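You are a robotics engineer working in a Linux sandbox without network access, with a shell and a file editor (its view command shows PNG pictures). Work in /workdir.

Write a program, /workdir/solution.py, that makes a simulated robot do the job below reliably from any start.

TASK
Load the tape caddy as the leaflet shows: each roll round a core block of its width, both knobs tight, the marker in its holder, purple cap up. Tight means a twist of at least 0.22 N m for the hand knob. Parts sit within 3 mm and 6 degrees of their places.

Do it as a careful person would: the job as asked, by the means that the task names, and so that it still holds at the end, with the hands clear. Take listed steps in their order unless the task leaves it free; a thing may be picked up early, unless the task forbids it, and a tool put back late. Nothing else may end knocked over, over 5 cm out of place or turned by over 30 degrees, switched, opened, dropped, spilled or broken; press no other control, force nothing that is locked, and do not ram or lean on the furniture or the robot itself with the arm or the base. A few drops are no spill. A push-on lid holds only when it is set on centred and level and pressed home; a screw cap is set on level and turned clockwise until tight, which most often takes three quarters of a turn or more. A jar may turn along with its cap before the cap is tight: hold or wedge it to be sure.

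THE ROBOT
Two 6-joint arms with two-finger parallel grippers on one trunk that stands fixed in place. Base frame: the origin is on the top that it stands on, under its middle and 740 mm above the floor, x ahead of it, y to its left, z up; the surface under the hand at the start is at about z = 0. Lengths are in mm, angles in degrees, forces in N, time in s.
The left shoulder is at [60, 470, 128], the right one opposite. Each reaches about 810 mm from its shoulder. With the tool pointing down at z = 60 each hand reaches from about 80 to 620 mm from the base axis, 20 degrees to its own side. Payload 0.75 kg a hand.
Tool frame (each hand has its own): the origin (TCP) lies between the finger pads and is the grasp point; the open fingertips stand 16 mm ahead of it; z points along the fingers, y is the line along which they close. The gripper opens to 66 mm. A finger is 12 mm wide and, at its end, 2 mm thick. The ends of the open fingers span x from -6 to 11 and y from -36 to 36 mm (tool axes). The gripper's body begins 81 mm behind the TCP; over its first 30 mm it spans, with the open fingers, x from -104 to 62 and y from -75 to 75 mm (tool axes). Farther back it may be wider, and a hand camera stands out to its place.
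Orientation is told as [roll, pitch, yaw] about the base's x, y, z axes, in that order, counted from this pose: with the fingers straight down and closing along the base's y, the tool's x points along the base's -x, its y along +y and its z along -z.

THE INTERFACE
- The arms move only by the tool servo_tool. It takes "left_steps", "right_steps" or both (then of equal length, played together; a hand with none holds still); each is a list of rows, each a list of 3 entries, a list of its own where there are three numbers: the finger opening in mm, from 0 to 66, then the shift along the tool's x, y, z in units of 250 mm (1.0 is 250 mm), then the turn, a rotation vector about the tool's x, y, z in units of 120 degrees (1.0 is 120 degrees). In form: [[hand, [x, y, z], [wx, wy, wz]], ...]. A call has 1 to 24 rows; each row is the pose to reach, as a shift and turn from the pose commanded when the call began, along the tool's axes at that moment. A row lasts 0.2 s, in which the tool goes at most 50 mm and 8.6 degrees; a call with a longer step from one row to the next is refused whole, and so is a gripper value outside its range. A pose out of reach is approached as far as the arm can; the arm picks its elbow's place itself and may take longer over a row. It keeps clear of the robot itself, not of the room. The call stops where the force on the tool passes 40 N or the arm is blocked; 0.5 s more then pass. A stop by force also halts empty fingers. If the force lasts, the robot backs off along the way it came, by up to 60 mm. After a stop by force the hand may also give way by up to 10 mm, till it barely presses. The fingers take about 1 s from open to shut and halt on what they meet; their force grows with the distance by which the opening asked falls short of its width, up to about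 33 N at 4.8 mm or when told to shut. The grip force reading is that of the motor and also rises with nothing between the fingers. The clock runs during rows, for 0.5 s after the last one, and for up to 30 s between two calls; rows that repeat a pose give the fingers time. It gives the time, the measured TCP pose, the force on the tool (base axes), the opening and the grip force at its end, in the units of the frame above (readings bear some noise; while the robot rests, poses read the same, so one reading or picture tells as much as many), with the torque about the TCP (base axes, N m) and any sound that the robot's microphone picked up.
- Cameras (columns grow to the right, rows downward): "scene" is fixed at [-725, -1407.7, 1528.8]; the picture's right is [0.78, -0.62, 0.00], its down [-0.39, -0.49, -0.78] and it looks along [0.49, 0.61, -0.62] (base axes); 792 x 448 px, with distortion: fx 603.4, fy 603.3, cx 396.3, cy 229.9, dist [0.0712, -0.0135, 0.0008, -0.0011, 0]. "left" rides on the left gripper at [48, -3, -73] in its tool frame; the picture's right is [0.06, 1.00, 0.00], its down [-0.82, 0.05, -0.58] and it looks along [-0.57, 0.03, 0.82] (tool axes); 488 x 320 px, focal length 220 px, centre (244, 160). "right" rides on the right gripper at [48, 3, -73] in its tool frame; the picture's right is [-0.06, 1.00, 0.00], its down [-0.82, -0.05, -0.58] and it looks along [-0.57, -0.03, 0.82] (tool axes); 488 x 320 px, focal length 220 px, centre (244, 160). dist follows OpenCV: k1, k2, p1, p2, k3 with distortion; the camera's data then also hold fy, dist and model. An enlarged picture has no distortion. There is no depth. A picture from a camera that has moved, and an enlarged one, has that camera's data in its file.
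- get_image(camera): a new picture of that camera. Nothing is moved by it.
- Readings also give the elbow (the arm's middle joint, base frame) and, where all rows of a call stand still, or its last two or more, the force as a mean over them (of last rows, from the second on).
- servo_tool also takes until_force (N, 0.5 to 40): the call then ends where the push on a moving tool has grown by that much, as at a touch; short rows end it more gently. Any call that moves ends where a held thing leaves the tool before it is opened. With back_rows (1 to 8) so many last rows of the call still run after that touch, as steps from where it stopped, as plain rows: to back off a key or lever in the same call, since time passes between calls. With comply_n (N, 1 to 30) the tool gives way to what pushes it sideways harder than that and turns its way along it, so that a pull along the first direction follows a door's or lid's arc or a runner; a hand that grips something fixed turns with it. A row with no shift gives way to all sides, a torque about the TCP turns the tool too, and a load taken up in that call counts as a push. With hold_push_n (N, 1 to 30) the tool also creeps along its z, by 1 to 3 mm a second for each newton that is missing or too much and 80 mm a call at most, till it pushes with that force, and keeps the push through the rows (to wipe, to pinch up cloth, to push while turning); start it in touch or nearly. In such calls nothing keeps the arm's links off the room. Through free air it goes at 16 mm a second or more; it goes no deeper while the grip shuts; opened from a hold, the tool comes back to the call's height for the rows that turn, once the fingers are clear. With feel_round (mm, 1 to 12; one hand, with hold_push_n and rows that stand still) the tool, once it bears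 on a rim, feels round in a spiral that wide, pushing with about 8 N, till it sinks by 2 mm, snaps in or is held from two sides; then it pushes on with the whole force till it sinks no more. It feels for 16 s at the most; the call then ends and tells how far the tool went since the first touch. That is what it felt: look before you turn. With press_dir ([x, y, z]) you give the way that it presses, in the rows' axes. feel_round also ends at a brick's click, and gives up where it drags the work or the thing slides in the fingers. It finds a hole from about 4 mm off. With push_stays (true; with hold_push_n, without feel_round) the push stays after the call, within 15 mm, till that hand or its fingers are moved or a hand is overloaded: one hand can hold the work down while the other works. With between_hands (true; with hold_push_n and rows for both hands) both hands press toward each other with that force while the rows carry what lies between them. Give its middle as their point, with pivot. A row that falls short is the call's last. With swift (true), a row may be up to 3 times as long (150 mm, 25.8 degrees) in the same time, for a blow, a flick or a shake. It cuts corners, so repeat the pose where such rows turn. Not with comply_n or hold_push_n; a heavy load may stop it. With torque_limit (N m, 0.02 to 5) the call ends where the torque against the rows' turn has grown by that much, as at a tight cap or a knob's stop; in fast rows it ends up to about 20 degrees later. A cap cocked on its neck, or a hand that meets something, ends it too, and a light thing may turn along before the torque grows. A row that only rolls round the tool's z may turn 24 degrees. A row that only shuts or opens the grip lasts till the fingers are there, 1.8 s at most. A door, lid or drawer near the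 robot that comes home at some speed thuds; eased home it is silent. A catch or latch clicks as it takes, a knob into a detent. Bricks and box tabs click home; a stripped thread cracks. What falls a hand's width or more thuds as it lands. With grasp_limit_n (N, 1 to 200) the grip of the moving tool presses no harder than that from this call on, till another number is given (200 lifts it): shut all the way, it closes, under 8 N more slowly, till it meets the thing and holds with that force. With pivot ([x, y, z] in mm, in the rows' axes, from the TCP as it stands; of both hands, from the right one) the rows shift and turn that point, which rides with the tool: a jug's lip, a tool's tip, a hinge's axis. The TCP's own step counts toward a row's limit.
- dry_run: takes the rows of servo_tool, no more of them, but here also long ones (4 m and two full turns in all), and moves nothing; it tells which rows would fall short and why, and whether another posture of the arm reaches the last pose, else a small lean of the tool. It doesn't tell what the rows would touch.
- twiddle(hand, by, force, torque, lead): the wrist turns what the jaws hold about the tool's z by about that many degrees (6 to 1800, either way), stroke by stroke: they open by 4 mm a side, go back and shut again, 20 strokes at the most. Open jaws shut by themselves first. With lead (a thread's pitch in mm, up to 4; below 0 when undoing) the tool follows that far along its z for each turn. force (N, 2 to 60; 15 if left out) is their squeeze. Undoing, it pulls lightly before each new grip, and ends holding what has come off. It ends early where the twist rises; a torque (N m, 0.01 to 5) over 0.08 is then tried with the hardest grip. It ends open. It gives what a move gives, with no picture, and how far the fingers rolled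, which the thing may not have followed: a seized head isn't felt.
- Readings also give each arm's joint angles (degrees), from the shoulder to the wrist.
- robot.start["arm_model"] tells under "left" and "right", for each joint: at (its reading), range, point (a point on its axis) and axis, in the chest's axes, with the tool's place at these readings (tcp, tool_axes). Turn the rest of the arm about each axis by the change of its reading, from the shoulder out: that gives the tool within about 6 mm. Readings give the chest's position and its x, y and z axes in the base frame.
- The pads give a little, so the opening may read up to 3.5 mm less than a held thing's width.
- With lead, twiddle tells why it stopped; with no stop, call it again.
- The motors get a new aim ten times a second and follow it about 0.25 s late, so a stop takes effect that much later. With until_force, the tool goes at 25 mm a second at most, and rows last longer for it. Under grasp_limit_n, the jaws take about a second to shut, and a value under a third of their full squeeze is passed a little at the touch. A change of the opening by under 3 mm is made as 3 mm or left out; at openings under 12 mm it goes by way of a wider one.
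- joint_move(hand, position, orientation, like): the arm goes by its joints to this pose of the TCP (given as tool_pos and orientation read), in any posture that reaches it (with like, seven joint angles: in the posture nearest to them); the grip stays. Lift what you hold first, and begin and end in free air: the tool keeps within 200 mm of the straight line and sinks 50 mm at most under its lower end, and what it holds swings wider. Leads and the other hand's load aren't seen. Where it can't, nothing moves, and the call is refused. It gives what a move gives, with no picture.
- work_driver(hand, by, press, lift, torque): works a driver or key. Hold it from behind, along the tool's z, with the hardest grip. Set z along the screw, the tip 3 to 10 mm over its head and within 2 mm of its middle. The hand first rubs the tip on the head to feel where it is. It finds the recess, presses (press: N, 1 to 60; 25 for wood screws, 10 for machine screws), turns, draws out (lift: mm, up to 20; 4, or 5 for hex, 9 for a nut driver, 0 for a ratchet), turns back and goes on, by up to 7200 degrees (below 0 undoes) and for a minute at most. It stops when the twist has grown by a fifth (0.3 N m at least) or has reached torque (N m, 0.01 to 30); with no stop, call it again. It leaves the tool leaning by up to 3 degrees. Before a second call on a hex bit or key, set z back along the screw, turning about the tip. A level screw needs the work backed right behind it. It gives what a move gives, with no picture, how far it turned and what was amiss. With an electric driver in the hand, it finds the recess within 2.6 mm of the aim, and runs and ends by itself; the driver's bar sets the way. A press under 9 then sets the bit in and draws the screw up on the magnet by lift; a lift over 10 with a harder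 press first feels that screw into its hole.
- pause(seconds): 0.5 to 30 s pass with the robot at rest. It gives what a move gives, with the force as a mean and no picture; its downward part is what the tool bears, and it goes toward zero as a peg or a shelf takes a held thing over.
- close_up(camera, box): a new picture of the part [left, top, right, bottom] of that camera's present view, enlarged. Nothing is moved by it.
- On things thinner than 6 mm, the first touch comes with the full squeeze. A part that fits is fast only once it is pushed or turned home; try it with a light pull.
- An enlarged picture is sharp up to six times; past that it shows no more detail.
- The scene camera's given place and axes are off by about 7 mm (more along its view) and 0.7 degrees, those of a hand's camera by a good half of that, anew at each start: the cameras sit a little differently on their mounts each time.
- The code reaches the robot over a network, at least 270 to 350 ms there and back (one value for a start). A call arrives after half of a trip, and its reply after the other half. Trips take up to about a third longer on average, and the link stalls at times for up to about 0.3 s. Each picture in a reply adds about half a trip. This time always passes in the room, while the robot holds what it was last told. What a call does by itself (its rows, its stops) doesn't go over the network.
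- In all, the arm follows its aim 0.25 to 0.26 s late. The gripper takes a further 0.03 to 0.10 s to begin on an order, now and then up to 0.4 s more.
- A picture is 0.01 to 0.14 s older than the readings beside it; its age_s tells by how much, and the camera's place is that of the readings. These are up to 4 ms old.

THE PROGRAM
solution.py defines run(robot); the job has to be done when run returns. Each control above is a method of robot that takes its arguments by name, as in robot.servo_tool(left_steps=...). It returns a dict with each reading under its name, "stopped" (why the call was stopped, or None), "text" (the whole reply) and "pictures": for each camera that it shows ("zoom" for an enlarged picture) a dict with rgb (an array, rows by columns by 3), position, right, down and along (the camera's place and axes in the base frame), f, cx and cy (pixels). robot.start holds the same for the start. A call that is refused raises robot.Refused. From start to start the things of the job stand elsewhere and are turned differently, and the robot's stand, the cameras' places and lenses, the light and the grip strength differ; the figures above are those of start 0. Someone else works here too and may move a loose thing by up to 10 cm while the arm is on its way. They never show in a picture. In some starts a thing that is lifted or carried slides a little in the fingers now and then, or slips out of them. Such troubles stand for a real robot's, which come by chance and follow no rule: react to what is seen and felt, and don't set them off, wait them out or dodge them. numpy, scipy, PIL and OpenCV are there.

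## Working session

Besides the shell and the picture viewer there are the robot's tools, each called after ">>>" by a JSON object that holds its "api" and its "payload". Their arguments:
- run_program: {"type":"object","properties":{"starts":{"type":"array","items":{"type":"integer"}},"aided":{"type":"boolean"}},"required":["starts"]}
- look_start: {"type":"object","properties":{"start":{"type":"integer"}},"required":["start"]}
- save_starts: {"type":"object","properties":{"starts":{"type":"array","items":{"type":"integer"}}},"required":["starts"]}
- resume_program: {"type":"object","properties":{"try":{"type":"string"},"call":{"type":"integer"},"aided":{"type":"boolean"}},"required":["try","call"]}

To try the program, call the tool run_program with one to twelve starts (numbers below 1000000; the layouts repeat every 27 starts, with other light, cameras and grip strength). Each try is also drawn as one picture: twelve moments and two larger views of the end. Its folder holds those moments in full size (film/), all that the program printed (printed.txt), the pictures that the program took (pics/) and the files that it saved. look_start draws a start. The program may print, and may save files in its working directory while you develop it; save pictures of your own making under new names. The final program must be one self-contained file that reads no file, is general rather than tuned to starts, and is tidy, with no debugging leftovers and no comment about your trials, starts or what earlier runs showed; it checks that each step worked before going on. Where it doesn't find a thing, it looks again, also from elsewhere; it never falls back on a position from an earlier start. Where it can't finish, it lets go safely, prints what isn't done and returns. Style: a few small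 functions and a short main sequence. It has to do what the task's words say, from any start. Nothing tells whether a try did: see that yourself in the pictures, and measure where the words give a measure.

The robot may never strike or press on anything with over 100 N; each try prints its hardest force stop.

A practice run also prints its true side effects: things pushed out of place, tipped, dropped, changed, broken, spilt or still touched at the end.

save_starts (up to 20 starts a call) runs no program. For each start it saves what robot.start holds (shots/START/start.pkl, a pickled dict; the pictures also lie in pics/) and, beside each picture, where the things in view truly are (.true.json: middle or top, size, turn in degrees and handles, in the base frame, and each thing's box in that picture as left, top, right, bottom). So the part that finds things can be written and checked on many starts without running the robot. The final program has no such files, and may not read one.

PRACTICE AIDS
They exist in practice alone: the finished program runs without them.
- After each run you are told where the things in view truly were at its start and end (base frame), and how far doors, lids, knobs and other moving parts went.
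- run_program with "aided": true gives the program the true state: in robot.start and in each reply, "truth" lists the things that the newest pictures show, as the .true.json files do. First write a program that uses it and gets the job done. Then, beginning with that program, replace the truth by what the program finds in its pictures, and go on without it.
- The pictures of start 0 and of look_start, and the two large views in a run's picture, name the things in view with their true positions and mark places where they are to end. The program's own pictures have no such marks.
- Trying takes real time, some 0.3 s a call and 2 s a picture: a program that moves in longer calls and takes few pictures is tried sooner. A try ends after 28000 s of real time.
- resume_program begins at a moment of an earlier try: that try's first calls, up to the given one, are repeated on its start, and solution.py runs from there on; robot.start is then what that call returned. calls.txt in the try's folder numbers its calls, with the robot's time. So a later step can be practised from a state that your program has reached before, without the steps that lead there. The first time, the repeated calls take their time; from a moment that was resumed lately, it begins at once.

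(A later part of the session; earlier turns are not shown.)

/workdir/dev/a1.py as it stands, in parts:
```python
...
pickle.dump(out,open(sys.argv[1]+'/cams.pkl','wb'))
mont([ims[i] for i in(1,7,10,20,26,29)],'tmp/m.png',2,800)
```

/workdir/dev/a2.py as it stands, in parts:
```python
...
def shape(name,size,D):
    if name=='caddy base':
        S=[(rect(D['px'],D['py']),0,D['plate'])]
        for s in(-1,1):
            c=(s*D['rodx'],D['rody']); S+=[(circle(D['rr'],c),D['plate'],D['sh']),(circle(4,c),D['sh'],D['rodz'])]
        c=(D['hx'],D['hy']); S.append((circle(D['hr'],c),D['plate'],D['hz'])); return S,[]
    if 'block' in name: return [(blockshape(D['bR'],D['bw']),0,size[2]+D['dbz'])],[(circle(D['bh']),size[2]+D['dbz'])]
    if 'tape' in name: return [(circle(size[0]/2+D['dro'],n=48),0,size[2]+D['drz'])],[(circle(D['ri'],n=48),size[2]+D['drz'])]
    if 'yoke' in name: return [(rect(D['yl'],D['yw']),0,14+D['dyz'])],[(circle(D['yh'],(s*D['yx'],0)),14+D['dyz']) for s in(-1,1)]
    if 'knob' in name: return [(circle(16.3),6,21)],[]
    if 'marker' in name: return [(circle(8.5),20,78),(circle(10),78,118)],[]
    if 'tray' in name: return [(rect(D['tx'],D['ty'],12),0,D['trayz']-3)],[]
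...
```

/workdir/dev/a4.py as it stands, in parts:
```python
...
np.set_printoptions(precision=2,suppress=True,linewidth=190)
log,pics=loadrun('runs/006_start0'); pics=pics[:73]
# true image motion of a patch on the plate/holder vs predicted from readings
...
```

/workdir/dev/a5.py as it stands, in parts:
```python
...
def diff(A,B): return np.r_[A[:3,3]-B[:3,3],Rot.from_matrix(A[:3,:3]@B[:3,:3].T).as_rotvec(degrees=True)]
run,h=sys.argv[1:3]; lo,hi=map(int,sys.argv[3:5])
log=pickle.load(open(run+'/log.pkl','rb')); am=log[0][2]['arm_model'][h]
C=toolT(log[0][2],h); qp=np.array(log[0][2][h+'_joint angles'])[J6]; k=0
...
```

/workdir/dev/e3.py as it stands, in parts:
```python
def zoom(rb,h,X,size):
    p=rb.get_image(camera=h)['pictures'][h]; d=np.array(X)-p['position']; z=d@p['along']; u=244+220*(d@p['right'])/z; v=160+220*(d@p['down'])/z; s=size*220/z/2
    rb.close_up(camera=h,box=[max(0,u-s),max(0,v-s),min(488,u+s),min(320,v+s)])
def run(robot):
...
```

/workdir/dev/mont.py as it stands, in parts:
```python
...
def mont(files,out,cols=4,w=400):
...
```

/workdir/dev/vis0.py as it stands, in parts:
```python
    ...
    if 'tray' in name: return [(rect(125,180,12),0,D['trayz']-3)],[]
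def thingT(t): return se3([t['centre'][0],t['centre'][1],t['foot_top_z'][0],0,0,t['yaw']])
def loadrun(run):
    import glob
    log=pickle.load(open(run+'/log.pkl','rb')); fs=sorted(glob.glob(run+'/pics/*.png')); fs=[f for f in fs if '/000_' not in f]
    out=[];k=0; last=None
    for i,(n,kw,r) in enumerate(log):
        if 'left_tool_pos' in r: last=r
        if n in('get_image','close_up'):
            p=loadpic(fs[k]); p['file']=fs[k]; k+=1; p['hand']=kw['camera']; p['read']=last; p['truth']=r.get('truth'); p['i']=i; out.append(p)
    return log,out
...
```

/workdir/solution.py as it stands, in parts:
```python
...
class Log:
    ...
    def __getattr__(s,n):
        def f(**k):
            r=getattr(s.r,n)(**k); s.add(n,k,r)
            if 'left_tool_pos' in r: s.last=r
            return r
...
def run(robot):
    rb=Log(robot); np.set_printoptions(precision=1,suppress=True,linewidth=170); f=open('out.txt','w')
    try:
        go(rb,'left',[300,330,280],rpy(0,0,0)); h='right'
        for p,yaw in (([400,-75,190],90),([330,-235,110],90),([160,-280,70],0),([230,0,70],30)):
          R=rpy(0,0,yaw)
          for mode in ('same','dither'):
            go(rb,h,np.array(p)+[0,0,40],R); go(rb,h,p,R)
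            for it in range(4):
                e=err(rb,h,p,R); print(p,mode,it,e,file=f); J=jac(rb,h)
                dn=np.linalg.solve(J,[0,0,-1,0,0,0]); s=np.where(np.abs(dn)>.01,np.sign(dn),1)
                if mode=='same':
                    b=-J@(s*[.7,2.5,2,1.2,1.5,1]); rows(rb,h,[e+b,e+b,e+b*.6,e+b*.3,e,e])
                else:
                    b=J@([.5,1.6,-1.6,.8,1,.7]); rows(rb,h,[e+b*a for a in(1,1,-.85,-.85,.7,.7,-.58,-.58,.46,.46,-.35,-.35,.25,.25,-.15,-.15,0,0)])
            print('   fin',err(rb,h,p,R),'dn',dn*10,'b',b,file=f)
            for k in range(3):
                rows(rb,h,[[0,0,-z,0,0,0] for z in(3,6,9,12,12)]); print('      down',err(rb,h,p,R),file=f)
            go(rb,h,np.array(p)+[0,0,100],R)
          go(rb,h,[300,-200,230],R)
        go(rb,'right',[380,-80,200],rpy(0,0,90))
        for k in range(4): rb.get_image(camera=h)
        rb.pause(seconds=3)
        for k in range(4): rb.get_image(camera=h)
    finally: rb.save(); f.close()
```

```bash
cd /workdir
mkdir -p src; cat > src/a_head.py <<'EOF'
"""Load the tape caddy as its leaflet shows.

Every part has a wire model that is matched to the edges in the hand cameras' pictures.
The arms' reading errors are first calibrated on the caddy. Each arm reaches only its own
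rod, so a part for the far rod is handed over by way of a free spot on the table.
Lengths are in mm, poses are 4 x 4 matrices, small motions are twists (shift, rotation vector).
"""
import cv2
import numpy as np
from scipy.spatial import ConvexHull
from scipy.spatial.transform import Rotation

DEG = np.pi / 180


class Trouble(Exception):
    """A step did not work out."""


# ---------------------------------------------------------------- geometry

def pose(x=0.0, y=0.0, z=0.0, yaw=0.0, pitch=0.0, roll=0.0):
    T = np.eye(4)
    T[:3, :3] = Rotation.from_euler("xyz", [roll, pitch, yaw], degrees=True).as_matrix()
    T[:3, 3] = x, y, z
    return T


DOWN = pose(pitch=180)
inv = np.linalg.inv


def apply(T, points):
    return np.asarray(points, float) @ T[:3, :3].T + T[:3, 3]


def nudged(T, twist):
    """T, shifted and turned about its own origin along the base's axes."""
    out = T.copy()
    out[:3, :3] = Rotation.from_rotvec(twist[3:]).as_matrix() @ T[:3, :3]
    out[:3, 3] += twist[:3]
    return out


def twist_to(T, goal):
    return np.r_[goal[:3, 3] - T[:3, 3], Rotation.from_matrix(goal[:3, :3] @ T[:3, :3].T).as_rotvec()]


def turn_about(point, axis, angle):
    T = nudged(np.eye(4), np.r_[0, 0, 0, axis * angle])
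    T[:3, 3] = point - T[:3, :3] @ point
    return T


def yaw_of(T):
    return np.arctan2(T[1, 0], T[0, 0]) / DEG


def tilt_of(T):
    return np.arccos(np.clip(T[2, 2], -1, 1)) / DEG


def wrapped(angle, period=360):
    return (angle + period / 2) % period - period / 2


def spread(sideways, up, tilt, yaw):
    """Standard deviations of a twist, from mm and degrees."""
    return np.array([sideways, sideways, up, tilt * DEG, tilt * DEG, yaw * DEG])


def circle(radius, x=0.0, y=0.0, lobes=0.0):
    a = np.arange(64) * np.pi / 32
    r = radius + lobes * np.cos(8 * a)
    return np.c_[x + r * np.cos(a), y + r * np.sin(a)]


def rectangle(a, b):
    return np.array([[a, b], [-a, b], [-a, -b], [a, -b]], float)


def flatted_disc(radius, half_width):
    a = np.linspace(-1, 1, 9) * np.arcsin(half_width / radius)
    arc = radius * np.c_[np.cos(a), np.sin(a)]
    return np.vstack([arc, -arc])


def at_height(outline, z):
    return np.c_[outline, np.full(len(outline), z)]


def trace(outline, z, step=3.0):
    """Evenly spaced points along a closed outline, and the steps between them."""
    closed = at_height(np.vstack([outline, outline[:1]]), z)
    run = np.r_[0, np.cumsum(np.linalg.norm(np.diff(closed, axis=0), axis=1))]
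    marks = np.linspace(0, run[-1], max(24, int(run[-1] / step)) + 1)
    ends = np.stack([np.interp(marks, run, c) for c in closed.T], 1)
    return (ends[1:] + ends[:-1]) / 2, np.diff(ends, axis=0)

EOF
cat > src/b_models.py <<'EOF'

# ---------------------------------------------------------------- the parts

class Shape:
    """Upright prisms (outline, foot, top) and further rims (outline, height); the first prism is the main one."""

    def __init__(self, name, prisms, rims=(), period=0, colour=None):
        self.name, self.prisms, self.period, self.colour = name, prisms, period, colour
        self.outline, _, self.top = prisms[0]
        self.rims = [(outline, top) for outline, _, top in prisms] + list(rims)
        self.points, self.steps = (np.vstack(v) for v in zip(*(trace(*rim) for rim in self.rims)))
        self.hulls = [self.planes(*prism) for prism in prisms]

    @staticmethod
    def planes(outline, foot, top):
        sides = ConvexHull(outline[::max(1, len(outline) // 32)]).equations
        return np.vstack([np.insert(sides, 2, 0, axis=1), [0, 0, 1, -top], [0, 0, -1, foot]])

    def edges(self, eye):
        """Points on the rims and on the upright contours as seen from eye, with the steps along them."""
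        points, steps = [self.points], [self.steps]
        for outline, foot, top in self.prisms:
            side, sight = np.roll(outline, -1, 0) - outline, eye[:2] - outline
            facing = side[:, 1] * sight[:, 0] > side[:, 0] * sight[:, 1]
            heights = np.arange(top - 2, foot + 2, -2.0)
            for corner in outline[facing != np.roll(facing, 1)]:
                points.append(np.c_[np.tile(corner, (len(heights), 1)), heights])
                steps.append(np.tile([0, 0, 2.0], (len(heights), 1)))
        return np.vstack(points), np.vstack(steps)


class Part:
    def __init__(self, shape, where):
        self.shape, self.pose = shape, where

EOF
cat > src/c_vision.py <<'EOF'

# ---------------------------------------------------------------- pictures

def finger_hulls(gap, margin):
    """The two fingers as bounding planes in the tool frame."""
    hulls = []
    for side in (-1, 1):
        corners = [(x, side * (gap / 2 + y), z) for z, half, thick in FINGER for x in (-half, half) for y in (0, thick)]
        hulls.append(ConvexHull(corners).equations - [0, 0, 0, margin])
    return hulls


FINGER = ((16, 6, 3), (-10, 13, 11), (-45, 27, 22), (-75, 27, 24))  # z, half width, thickness


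def behind(points, eye, hull):
    """Which points does a convex body hide from eye?"""
    outside, rate = points @ hull[:, :3].T + hull[:, 3], (eye - points) @ hull[:, :3].T
    crossing = -outside / np.where(np.abs(rate) < 1e-9, 1e-9, rate)
    return np.where(rate < 0, crossing, 0).max(1) < np.where(rate >= 0, crossing, 1).min(1)


class View:
    """One picture of a hand camera, with the arm's readings at that moment."""

    def __init__(self, arm, picture):
        self.arm, self.joints, self.read_tool, self.gap = arm, arm.joints(), arm.read_tool(), arm.gap()
        self.image = cv2.GaussianBlur(picture["rgb"].astype(np.float32), (0, 0), 0.7)
        self.focal, self.centre = picture["f"], np.array([picture["cx"], picture["cy"]]) - 0.5
        u, _, vt = np.linalg.svd(np.array([picture[k] for k in ("right", "down", "along")]).T)
        camera = pose(*picture["position"])
        camera[:3, :3] = u @ vt
        self.mount = inv(self.read_tool) @ camera
        self.update()

    def update(self):
        self.tool = self.arm.bend(self.joints) @ self.read_tool
        self.camera = self.tool @ nudged(self.mount, self.arm.errors[MOUNT])

    def project(self, points):
        local = apply(inv(self.camera), points)
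        depth = np.maximum(local[..., 2], 1e-3)
        return self.centre + self.focal * local[..., :2] / depth[..., None], depth

    def sample(self, pixels):
        return cv2.remap(self.image, pixels.astype(np.float32), None, cv2.INTER_LINEAR, borderMode=cv2.BORDER_REPLICATE)

    def shows(self, points, parts=()):
        """Which points lie in the picture, hidden neither by a finger nor by one of the parts?"""
        pixels, depth = self.project(points)
        seen = (depth > 15) & (pixels > 3).all(1) & (pixels < np.array(self.image.shape[1::-1]) - 4).all(1)
        bodies = [(self.tool, hull) for hull in finger_hulls(self.gap, self.arm.doubt)]
        bodies += [(part.pose, hull + [0, 0, 0, 0.7]) for part in parts for hull in part.shape.hulls]
        for frame, hull in bodies:
            local = inv(frame)
            seen[seen] = ~behind(apply(local, points[seen]), apply(local, self.camera[:3, 3]), hull)
        return seen


def nearest_edges(view, pixels, normals, reach):
    """The offset (pixels) and clearness (0 to 1) of the likeliest edge across each model point."""
    offsets = np.arange(-np.ceil(reach) - 1.5, np.ceil(reach) + 1.6, 0.5)
    line = pixels[:, None] + offsets[:, None] * normals[:, None]
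    along = np.c_[-normals[:, 1], normals[:, 0]][:, None]
    left, middle, right = (view.sample(line + k * along) for k in (-1.5, 0, 1.5))
    colour = (left + middle + right) / 3
    slope = np.linalg.norm(colour[:, 2:] - colour[:, :-2], axis=2)
    askew = np.linalg.norm(left - right, axis=2)[:, 1:-1] / 3
    contrast = ((slope - askew) / (colour.mean(2)[:, 1:-1] + 40))[:, 1:-1]
    peak = (slope[:, 1:-1] >= slope[:, 2:]) & (slope[:, 1:-1] > slope[:, :-2])
    merit = peak * np.sqrt(np.clip(contrast, 0, 0.2)) * np.exp(-(offsets[2:-2] / reach) ** 2)
    row, best = np.arange(len(pixels)), merit.argmax(1)
    a, b, c = (slope[row, best + k] for k in range(3))
    offset = offsets[best + 2] + np.clip(0.25 * (a - c) / np.minimum(a - 2 * b + c, -1e-6), -0.5, 0.5)
    return offset, np.clip((contrast[row, best] - 0.012) / 0.04, 0, 1) * peak[row, best]


def edge_evidence(view, part, others, reach):
    """Normal equations for a twist of the part, the length of its edges in view and how much of that matches."""
    points, steps = part.shape.edges(apply(inv(part.pose), view.camera[:3, 3]))
    points, steps = apply(part.pose, points), steps @ part.pose[:3, :3].T
    seen = view.shows(points, [part] + [other for other in others if other is not part])
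    if seen.sum() < 8:
        return np.zeros((6, 6)), np.zeros(6), 0.0, 0.0
    points, steps = points[seen], steps[seen]
    pixels, depth = view.project(points)
    tangents = view.project(points + steps)[0] - pixels
    length = np.linalg.norm(tangents, axis=1) + 1e-9
    normals = np.c_[tangents[:, 1], -tangents[:, 0]] / length[:, None]
    scale = view.focal / depth
    reach = np.clip(reach * np.median(scale), 2, 30)
    offset, clearness = nearest_edges(view, pixels, normals, reach)
    pull = np.c_[normals, -(normals * (pixels - view.centre)).sum(1) / view.focal] * scale[:, None]
    pull = pull @ view.camera[:3, :3].T
    rows = np.c_[pull, np.cross(points - part.pose[:3, 3], pull)]
    noise = np.hypot(0.5, 0.25 * scale)
    share = np.minimum(length / 6, 1)
    weight = share * clearness / noise ** 2 / (1 + (offset / np.maximum(noise, reach / 3)) ** 2)
    matched = share @ (np.sqrt(clearness) * (np.abs(offset) < 2 * noise))
    return rows.T @ (weight[:, None] * rows), rows.T @ (weight * offset), share.sum(), matched


def softened(view, part, H, g):
    """The normal equations, allowing for what calibration leaves of the camera's error."""
    lever = np.eye(6)
    lever[:3, 3:] = np.cross(np.eye(3), part.pose[:3, 3] - view.camera[:3, 3]).T
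    slack = inv(np.eye(6) + H @ lever @ np.diag(spread(0.3, 0.3, 0.08, 0.08) ** 2) @ lever.T)
    return slack @ H, slack @ g


def fit(part, views, others, prior, reaches=(6, 4, 2.5, 1.5, 1, 1)):
    """Move the part onto its edges in the views; gives the share of its edges that then match."""
    start, stiffness = part.pose, np.diag(prior ** -2.0)
    for reach in reaches:
        H, g, seen, matched = stiffness, stiffness @ twist_to(part.pose, start), 0.0, 0.0
        for view in views:
            h, pull, length, good = edge_evidence(view, part, others, reach)
            h, pull = softened(view, part, h, pull)
            H, g, seen, matched = H + h, g + pull, seen + length, matched + good
        part.pose = nudged(part.pose, np.linalg.solve(H, g))
    return matched / (seen + 3)

EOF
cat > dev/off.py <<'EOF'
# offline helpers: rebuild Views from logged runs
import sys,os,glob,json,pickle,types
import numpy as np, cv2
sys.path.insert(0,'/workdir/dev'); from mont import mont
np.set_printoptions(precision=2,suppress=True,linewidth=190)
def load(parts=None):
    m=types.ModuleType('sol'); src=''.join(open(f).read() for f in sorted(glob.glob('/workdir/src/*.py')))
    open('/workdir/tmp/_sol.py','w').write(src); exec(compile(src,'/workdir/tmp/_sol.py','exec'),m.__dict__); return m
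def loadpic(path):
    d=json.load(open(path[:-4]+'.json')); d={k:(np.array(v) if isinstance(v,list) else v) for k,v in d.items()}
    d['rgb']=cv2.imread(path)[:,:,::-1].copy(); return d
class Fake:
    def __init__(s,start): s.start=start; s.last=start; s.Refused=Exception
def views(S,run):
    log=pickle.load(open(run+'/log.pkl','rb')); fs=[f for f in sorted(glob.glob(run+'/pics/*.png'),key=lambda f:int(os.path.basename(f).split('_')[0])) if '/000_' not in f]
    link=S.Link(Fake(log[0][2])); arms={h:S.Arm(link,h) for h in('left','right')}; out=[];k=0
    for i,(n,kw,r) in enumerate(log):
        if 'left_tool_pos' in r: link.state=r
        if n in('get_image','close_up'):
            if kw['camera']!='scene':
                v=S.View(arms[kw['camera']],loadpic(fs[k])); v.file=fs[k]; v.i=i; v.truth=r.get('truth'); out.append(v)
            k+=1
    return log,arms,out
def draw(S,v,parts,k=2,col=(0,255,0),fingers=False):
    im=cv2.resize(np.clip(v.image[:,:,::-1],0,255).astype(np.uint8),None,fx=k,fy=k,interpolation=cv2.INTER_CUBIC)
    for p in parts:
        X=S.apply(p.pose,p.shape.edges(S.apply(S.inv(p.pose),v.camera[:3,3]))[0]); X=X[v.shows(X,parts)]
        for u in v.project(X)[0]: cv2.circle(im,(int((u[0]+.5)*k),int((u[1]+.5)*k)),1,col,-1)
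    if fingers:
        for s in(-1,1):
            for xs in(-1,1):
                for ys in(0,1):
                    u=v.project(S.apply(v.tool,[(xs*h,s*(v.gap/2+ys*t),z) for z,h,t in S.FINGER]))[0]
                    cv2.polylines(im,[np.clip((u+.5)*k,-3000,3000).astype(np.int32)],False,(0,255,255),1)
    return im
EOF
cat > src/e_arm.py <<'EOF'

# ---------------------------------------------------------------- the arms

JOINTS = [0, 1, 3, 4, 5, 6]
OFFSETS, SAG, MOUNT = slice(0, 6), slice(6, 8), slice(8, 14)
ERROR_SPREAD = np.r_[np.full(6, 2 * DEG), 0.5 * DEG, 0.5 * DEG, spread(3, 3, 0.4, 0.4)]


class Link:
    """The robot's controls, with the latest readings kept."""

    def __init__(self, robot):
        self.robot, self.state = robot, robot.start

    def call(self, control, **arguments):
        reply = getattr(self.robot, control)(**arguments)
        if "left_tool_pos" in reply:
            self.state = reply
        return reply


class Arm:
    def __init__(self, link, name):
        self.link, self.name = link, name
        self.side = 1 if name == "left" else -1
        self.model = link.robot.start["arm_model"][name]
        self.chest = np.array(link.robot.start["chest position"])
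        self.errors = np.zeros(14)  # joint offsets, sag of shoulder and elbow, camera mount
        self.doubt = 6.0            # how far the fingers may be from where the camera expects them

    def read(self, key):
        return self.link.state[f"{self.name}_{key}"]

    def joints(self):
        return np.array(self.read("joint angles"))[JOINTS]

    def gap(self):
        return self.read("finger_gap")

    def read_tool(self):
        return pose(*self.read("tool_pos"), *self.read("orientation")[::-1]) @ DOWN

    def chain(self, joints):
        """A point on each joint's axis, the axes and the tool's pose at these joint angles."""
        T, points, axes = pose(*self.chest), [], []
        for j, angle in zip(JOINTS, joints):
            point, axis = np.array(self.model["point"][j]), np.array(self.model["axis"][j])
            points.append(apply(T, point))
            axes.append(T[:3, :3] @ axis)
            T = T @ turn_about(point, axis, (angle - self.model["at"][j]) * DEG)
        tool = pose(*self.model["tcp"])
        tool[:3, :3] = np.array(self.model["tool_axes"]).T
        return np.array(points), np.array(axes), T @ tool

    def error_angles(self, points, axes):
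        """How each joint's true angle depends on the offsets and the sag."""
        table = np.eye(6, 8)
        for k, j in enumerate((1, 2)):
            table[j, 6 + k] = np.cross(points[4] - points[j], [0, 0, -1]) @ axes[j] / 500
        return table

    def bend(self, joints):
        """The motion that takes a pose as read to the true one."""
        points, axes, _ = self.chain(joints)
        T = np.eye(4)
        for point, axis, angle in zip(points, axes, self.error_angles(points, axes) @ self.errors[:8]):
            T = T @ turn_about(point, axis, angle)
        return T

    def tool(self):
        return self.bend(self.joints()) @ self.read_tool()

EOF
cat > src/f_calib.py <<'EOF'

# ---------------------------------------------------------------- calibration

def camera_rates(view, origin):
    """The camera's twist about origin for a change in each of its arm's errors."""
    points, axes, _ = view.arm.chain(view.joints)
    joints = np.vstack([np.cross(axes, origin - points).T, axes.T]) @ view.arm.error_angles(points, axes)
    tool = view.tool[:3, :3]
    mount = np.block([[tool, np.cross(tool.T, origin - view.camera[:3, 3]).T], [np.zeros((3, 3)), tool]])
    return np.hstack([joints, mount])


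def adjust(arms, views, parts, evidence):
    """One least-squares step for the arms' errors and the places of parts that stand level."""
    first = {arm: 14 * k for k, arm in enumerate(arms)}
    first.update({part: 14 * len(arms) + 3 * k for k, part in enumerate(parts)})
    stiffness = np.r_[np.tile(ERROR_SPREAD, len(arms)), np.tile([100, 100, 0.2], len(parts))] ** -2.0
    H = np.diag(stiffness)
    g = -stiffness * np.concatenate([arm.errors for arm in arms] + [np.zeros(3 * len(parts))])
    level = np.eye(6)[:, [0, 1, 5]]
    for view in views:
        for part in parts:
            h, pull = evidence(view, part)
            rates = np.hstack([-camera_rates(view, part.pose[:3, 3]), level])
            at = np.r_[first[view.arm] + np.arange(14), first[part] + np.arange(3)]
            H[np.ix_(at, at)] += rates.T @ h @ rates
            g[at] += rates.T @ pull
    step = np.linalg.solve(H, g)
    for arm in arms:
        arm.errors = arm.errors + step[first[arm]:][:14]
    for part in parts:
        part.pose = nudged(part.pose, level @ step[first[part]:][:3])
    for view in views:
        view.update()

EOF
cat > dev/b1.py <<'EOF'
# offline: calibrate on all parts (init from truth) and tune model dimensions
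from off import *
S=load(); from scipy.optimize import least_squares
D=dict(px=79.6,py=139.6,pz=15.5,rx=18.,ry=75.,rr=8.,sh=116.,sr=4.,sz=141.5,hx=-58.,hr=13.,hz=43.,hi=9.5,hiz=42.,bR=36.8,bw=16.8,bh=8.5,dro=-.2,rc=41.,ri=38.,drz=-.2,yl=97.,yw=16.,yh=4.5,yx=75.,yz=14.,kr=16.2,kl=.8,kz=20.5,dbz=-.2)
C=S.circle
def mk(t,D):
    n=t['name']; s=t['size']
    if n=='caddy base': return S.Shape(n,[(S.rectangle(D['px'],D['py']),0,D['pz'])]+[x for y in(-1,1) for x in((C(D['rr'],D['rx'],y*D['ry']),D['pz'],D['sh']),(C(D['sr'],D['rx'],y*D['ry']),119,D['sz']))]+[(C(D['hr'],D['hx']),D['pz'],D['hz'])],[(C(D['hi'],D['hx']),D['hz'])])
    if 'block' in n: return S.Shape(n,[(S.flatted_disc(D['bR'],D['bw']),0,s[2]+D['dbz'])],[(C(D['bh']),s[2])])
    if 'tape' in n: return S.Shape(n,[(C(s[0]/2+D['dro']),0,s[2]+D['drz'])],[(C(D['rc']),s[2]),(C(D['ri']),s[2])])
    if 'yoke' in n: return S.Shape(n,[(S.rectangle(D['yl'],D['yw']),0,D['yz'])],[(C(D['yh'],x*D['yx']),14) for x in(-1,1)])
    if 'knob' in n: return S.Shape(n,[(C(D['kr'],lobes=D['kl']),6,D['kz'])])
dep={'caddy':'px py pz rx ry rr sh sr sz hx hr hz hi','block':'bR bw bh dbz','tape':'dro rc ri drz','yoke':'yl yw yh yx yz','knob':'kr kl kz'}
sets=[]
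for runs in (['runs/004_start0','runs/005_start0','runs/006_start0'],['runs/005_start4']):
    V=[];A=None;T={}
    for run in runs:
        log,arms,vs=views(S,run); A=A or arms
        if '006' in run: vs=vs[75:]
        for v in vs: v.arm=A[v.arm.name]
        V+=vs; T.update({(t['name'],tuple(t['centre'])):t for n,k,r in log for t in r.get('truth',[]) if mk(t,D)})
    P=[]
    for t in T.values():
        p=S.Part(mk(t,D),S.pose(*t['centre'][:2],t['foot_top_z'][0],t['yaw']+90*('caddy' in t['name']))); p.t=t; p.p0=p.pose; P.append(p)
    init={'0':([-.4,1.09,-.64,-.14,1.59,-2.48],[.35,.38,-.31,-1.4,.5,.73]),'4':([1.57,.8,-.26,-4.29,.09,-1.06],[.39,.06,.44,-1.03,-.84,-2.08])}[run[-1]]
    A['right'].errors[:6]=np.radians(init[0]);A['left'].errors[:6]=np.radians(init[1])
    for v in V: v.update()
    sets.append((list(A.values()),V,P))
def dims(reach):
    keys=list(D); H=np.eye(len(D)); g=np.zeros(len(D))
    for A,V,P in sets:
      for p in P:
        ks=[k for kk,s in dep.items() if kk in p.t['name'] for k in s.split()]; alt={k:mk(p.t,{**D,k:D[k]+1e-4}) for k in ks}
        for v in V:
            eye=S.apply(S.inv(p.pose),v.camera[:3,3]); x,st=p.shape.edges(eye); X=S.apply(p.pose,x); ok=v.shows(X,P)
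            if ok.sum()<8: continue
            u,z=v.project(X[ok]); t=v.project(X[ok]+st[ok]@p.pose[:3,:3].T)[0]-u; L=np.linalg.norm(t,axis=1)+1e-9; n=np.c_[t[:,1],-t[:,0]]/L[:,None]; sc=v.focal/z
            off,cl=S.nearest_edges(v,u,n,np.clip(reach*np.median(sc),2,30)); noise=np.hypot(.5,.25*sc); w=np.minimum(L/6,1)*cl/noise**2/(1+(off/noise/1.5)**2)
            J=np.zeros((len(u),len(D)))
            for k in ks:
                x2=alt[k].edges(eye)[0]
                if len(x2)==len(x): J[:,keys.index(k)]=((v.project(S.apply(p.pose,x2[ok]))[0]-u)*n).sum(1)/1e-4
            Jc=np.array([((v.project(S.apply(S.nudged(p.pose,e*1e-5),x[ok]))[0]-u)*n).sum(1)/1e-5 for e in np.eye(6)]).T
            Aa=Jc.T@(w[:,None]*Jc)+np.diag(S.spread(.5,.4,.1,.1)**-2); B=Jc.T@(w[:,None]*J)
            H+=J.T@(w[:,None]*J)-B.T@np.linalg.solve(Aa,B); g+=J.T@(w*off)-B.T@np.linalg.solve(Aa,Jc.T@(w*off))
    for k,d in zip(keys,np.linalg.solve(H,g)): D[k]+=1.3*d
    for A,V,P in sets:
        for p in P: p.shape=mk(p.t,D)
for it,reach in enumerate((8,6,4,3,2,2,1.5,1.5,1.5)):
    for A,V,P in sets:
        q=[]
        def ev(v,p):
            H,g,n,m=S.edge_evidence(v,p,P,reach); q.append((n,m)); return S.softened(v,p,H,g)
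        S.adjust(A,V,P,ev); q=np.sum(q,0); print(reach,round(q[1]/q[0],3),end='; ')
        if it==2:
            for a in A: a.doubt=2
    if it>3: dims(reach)
print({k:round(float(v),2) for k,v in D.items()})
for A,V,P in sets:
    for a in A: print(a.name,np.degrees(a.errors[:8]),a.errors[8:11],np.degrees(a.errors[11:]))
    print('vs truth',np.array([np.r_[(p.pose-p.p0)[:2,3]] for p in P]).T)
pickle.dump((D,[([a.errors for a in A],[(p.t,p.pose) for p in P]) for A,V,P in sets]),open('tmp/b1.pkl','wb'))
A,V,P=sets[0]; Z=[v for v in V if v.focal>230]
mont([draw(S,v,P) for v in Z[:4]+Z[5:6]]+[draw(S,V[10],P,fingers=True)],'tmp/m.png',3,640)
EOF
time python3 dev/b1.py
```

```text
8 0.215; 8 0.387; 6 0.345; 6 0.589; 4 0.502; 4 0.709; 3 0.708; 3 0.779; 2 0.827; 2 0.833; 2 0.874; 2 0.875; 1.5 0.901; 1.5 0.899; 1.5 0.908; 1.5 0.915; 1.5 0.914; 1.5 0.923; {'px': 79.52, 'py': 139.44, 'pz': 16.78, 'rx': 18.17, 'ry': 75.36, 'rr': 7.86, 'sh': 118.82, 'sr': 3.61, 'sz': 142.14, 'hx': -58.08, 'hr': 13.7, 'hz': 46.72, 'hi': 10.4, 'hiz': 42.0, 'bR': 36.34, 'bw': 16.74, 'bh': 8.08, 'dro': -0.19, 'rc': 40.63, 'ri': 37.83, 'drz': -0.66, 'yl': 96.6, 'yw': 15.92, 'yh': 4.51, 'yx': 74.75, 'yz': 13.39, 'kr': 16.05, 'kl': 0.89, 'kz': 20.39, 'dbz': -0.81}
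left [ 0.82  0.08 -0.15 -1.46  0.66  1.13 -0.   -0.  ] [0.59 2.61 1.75] [-0.52  0.22  0.08]
right [-0.17 -0.28  0.54 -0.02  1.82 -2.31  0.4  -0.72] [ 1.03 -4.91 -2.41] [-0.02 -0.07  0.35]
vs truth [[-3.98 -7.45 -2.87 -5.87 -2.07 -5.69 -2.29 -5.98 -3.   -5.73 -2.82 -6.25 -5.46 -6.23]
 [-1.71 -1.21 -0.24 -2.1  -0.55 -1.51 -1.38 -2.5  -1.62 -1.71 -0.88 -1.81 -0.99 -0.89]]
left [ 0.46 -0.07  0.55 -1.06 -1.01 -1.89  0.04  0.02] [ 3.21 -2.69 -5.39] [0.08 0.37 0.31]
right [ 1.51  0.8  -0.49 -4.31  0.39 -0.9  -0.26  0.21] [ 1.28 -2.68  0.96] [-0.25 -0.12 -0.16]
vs truth [[ 0.44 -0.19  0.42 -0.14  0.68 -0.18  0.53 -0.22  0.27 -0.13  0.36 -0.03 -0.13 -0.58]
 [-1.05 -1.47 -0.17 -1.53 -0.03 -1.48 -0.22 -1.72 -0.45 -1.54 -0.27 -1.97 -1.94 -2.18]]
real	0m59.167s
user	0m58.367s
sys	0m0.613s
```

View /workdir/tmp/m.png

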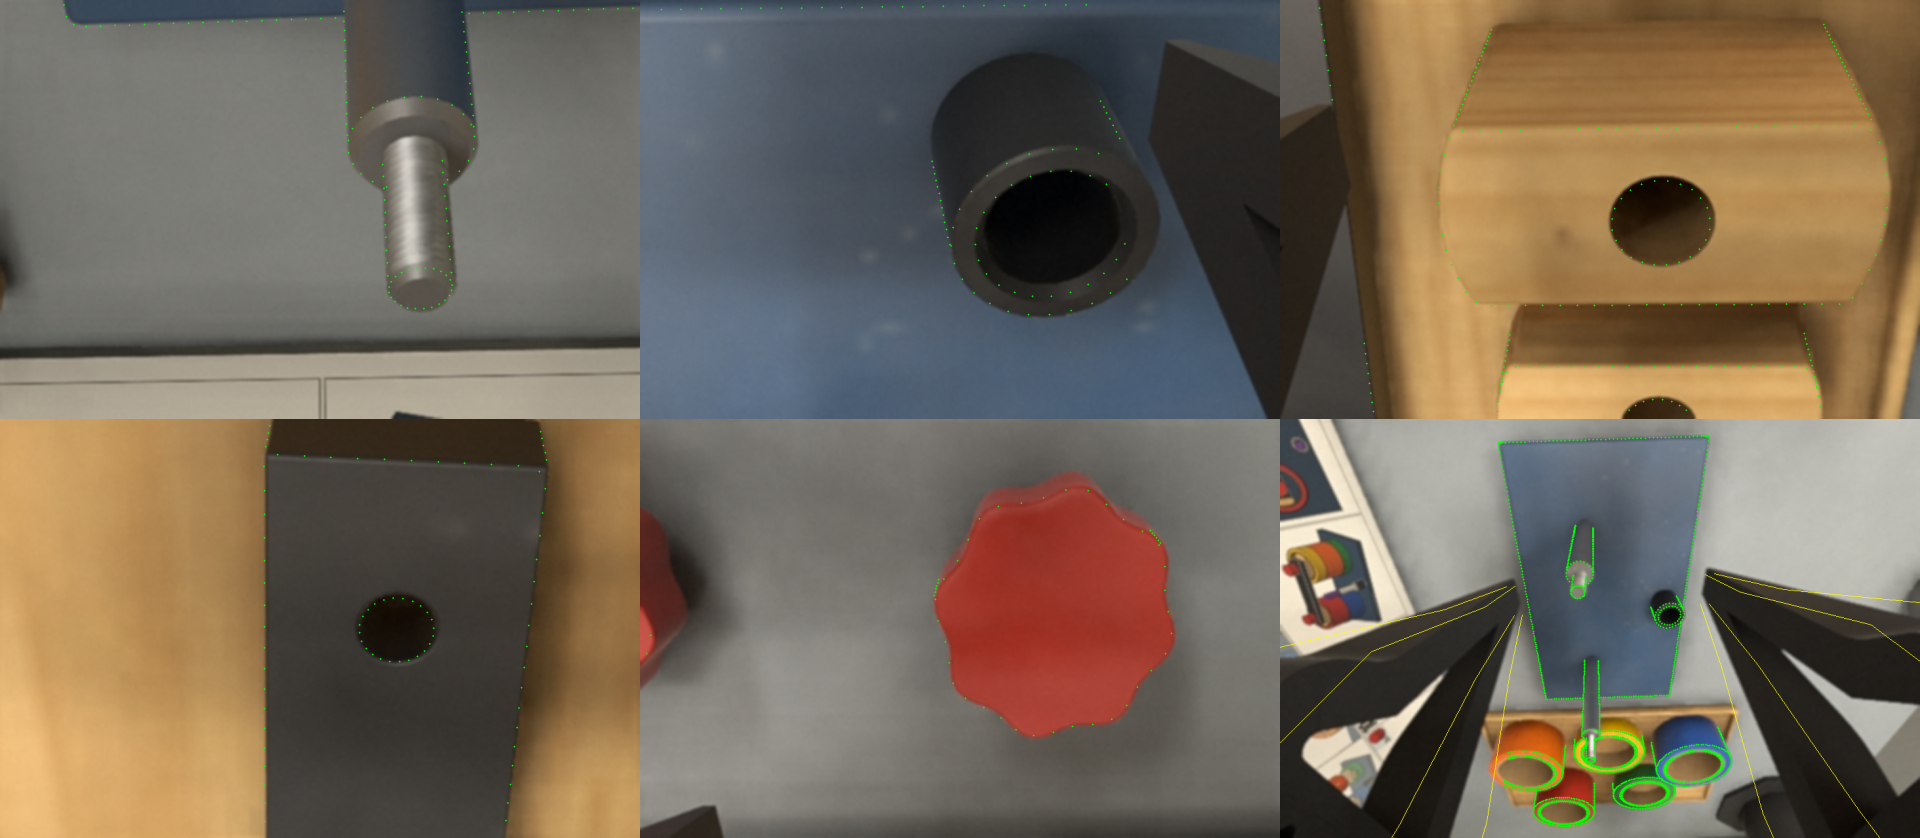

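```bash
cd /workdir; cat > dev/b2.py <<'EOF'
src=open('dev/b1.py').read(); exec(src[:src.index('def dims')])
D2,st=pickle.load(open('tmp/b1.pkl','rb')); D.update(D2); ims=[]
for (A,V,P),(E,PP) in zip(sets,st):
    for a,e in zip(A,E): a.errors=e; a.doubt=2
    for p,(t,T) in zip(P,PP): p.pose=T; p.shape=mk(t,D)
    for v in V: v.update()
    for a in A:
        R=[];Sg=[]
        for v in V:
            if v.arm is not a or v.focal>230: continue
            c0=v.camera; tcp=S.inv(c0)@v.tool
            for it in range(3):
                H=np.diag(S.spread(5,5,2,2)**-2); g=np.zeros(6)
                for p in P:
                    h,gg,n,m=S.edge_evidence(v,p,P,1.5); L=np.eye(6); L[:3,3:]=np.cross(np.eye(3),p.pose[:3,3]-v.camera[:3,3]).T
                    H+=L.T@h@L; g-=L.T@gg
                v.camera=S.nudged(v.camera,np.linalg.solve(H,g))
            d=S.twist_to(c0@tcp,v.camera@tcp); d[3:]/=S.DEG; sg=np.sqrt(np.diag(np.linalg.inv(H))); sg[3:]/=S.DEG; v.camera=c0
            if sg[:3].max()<.45: R.append(np.r_[v.joints,d,sg[:3].max()])
        R=np.array(R); print(a.name,len(R),'rms',np.sqrt((R[:,6:]**2).mean(0)))
        if A is sets[0][0] and a.name=='right' or A is sets[1][0] and a.name=='right': print(R[::2])
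        v=[v for v in V if v.arm is a][3]; ims.append(draw(S,v,[],k=3,fingers=True)[330:630,400:1100])
mont(ims,'tmp/m.png',2,700)
EOF
python3 dev/b2.py
```

```text
left 29 rms [0.36 0.42 0.39 0.09 0.09 0.05 0.29]
right 28 rms [0.35 0.24 0.41 0.11 0.16 0.07 0.3 ]
[[ 37.3    2.    98.8    0.    79.1   37.1    0.34  -0.06   0.49   0.02   0.07  -0.06   0.3 ]
 [ 49.9   30.1   52.7    0.    97.8   50.     0.11   0.29   0.49  -0.01  -0.    -0.08   0.31]
 [ 49.9   29.3   53.     0.    97.4  -40.1    0.19   0.34  -0.46   0.03  -0.07   0.03   0.22]
 [ 49.9   29.3   52.7    0.    97.7  140.    -0.68   0.26   0.14  -0.09  -0.41  -0.06   0.34]
 [ 69.2   20.    83.7    0.    76.6    9.     0.33  -0.3   -0.64  -0.06   0.09  -0.01   0.33]
 [ 32.7   15.6   90.     0.    74.    32.4    0.34  -0.1    0.38  -0.03  -0.04  -0.12   0.33]
 [ 44.1   16.1   73.1   -0.1   90.5  -45.6   -0.28  -0.02   0.08  -0.05  -0.06  -0.02   0.24]
 [ 48.8   35.9   43.6    0.   101.1  -41.1    0.01   0.02  -0.45   0.05  -0.1    0.     0.2 ]
 [ 48.8   35.8   45.7   -0.1   99.1  -70.7    0.11  -0.2   -0.57   0.08  -0.06   0.     0.24]
 [ 56.    29.1   53.2   -0.1   97.6   55.9   -0.13   0.06   0.04  -0.    -0.13  -0.12   0.35]
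 [ 57.4   34.6   54.    -0.1   90.7   57.3   -0.65  -0.44  -0.09   0.03  -0.29   0.06   0.31]
 [ 34.4  -11.1  115.     1.3   75.5  -55.7    0.33   0.58  -0.07  -0.13   0.09   0.01   0.25]
 [ 63.2   29.5   72.    -0.4   78.    63.1   -0.22  -0.11  -0.5   -0.11  -0.37  -0.08   0.23]
 [ 40.5  -13.3  132.1    0.3   61.2   40.2   -0.16   0.29   0.83  -0.29   0.13  -0.01   0.45]]
left 17 rms [0.43 0.6  0.55 0.14 0.13 0.07 0.29]
right 14 rms [0.37 0.28 0.46 0.08 0.13 0.06 0.27]
[[ 40.5   -0.4  105.3   -0.2   74.7   41.    -0.07   0.21   0.7   -0.03   0.06   0.1    0.31]
 [ 48.4    2.6   97.     0.    81.    92.9   -0.17   0.53  -0.02  -0.17  -0.1   -0.05   0.23]
 [ 49.8   30.5   47.5   -0.1  102.   -40.2    0.25   0.15  -0.71   0.11   0.02  -0.05   0.25]
 [ 49.    36.1   45.7    0.    99.1  -11.6   -0.19   0.07  -0.25   0.03  -0.1   -0.07   0.2 ]
 [ 48.9   35.    44.9   -0.1   99.9   48.5    0.28   0.27   0.3   -0.08   0.06  -0.07   0.3 ]
 [ 55.6   29.2   53.1    0.    97.5   11.3   -0.34  -0.34  -0.33   0.05  -0.21  -0.08   0.3 ]
 [ 67.3   33.4   47.    -0.1   99.5   67.1    0.31   0.1    0.75   0.05   0.07  -0.03   0.28]]
```

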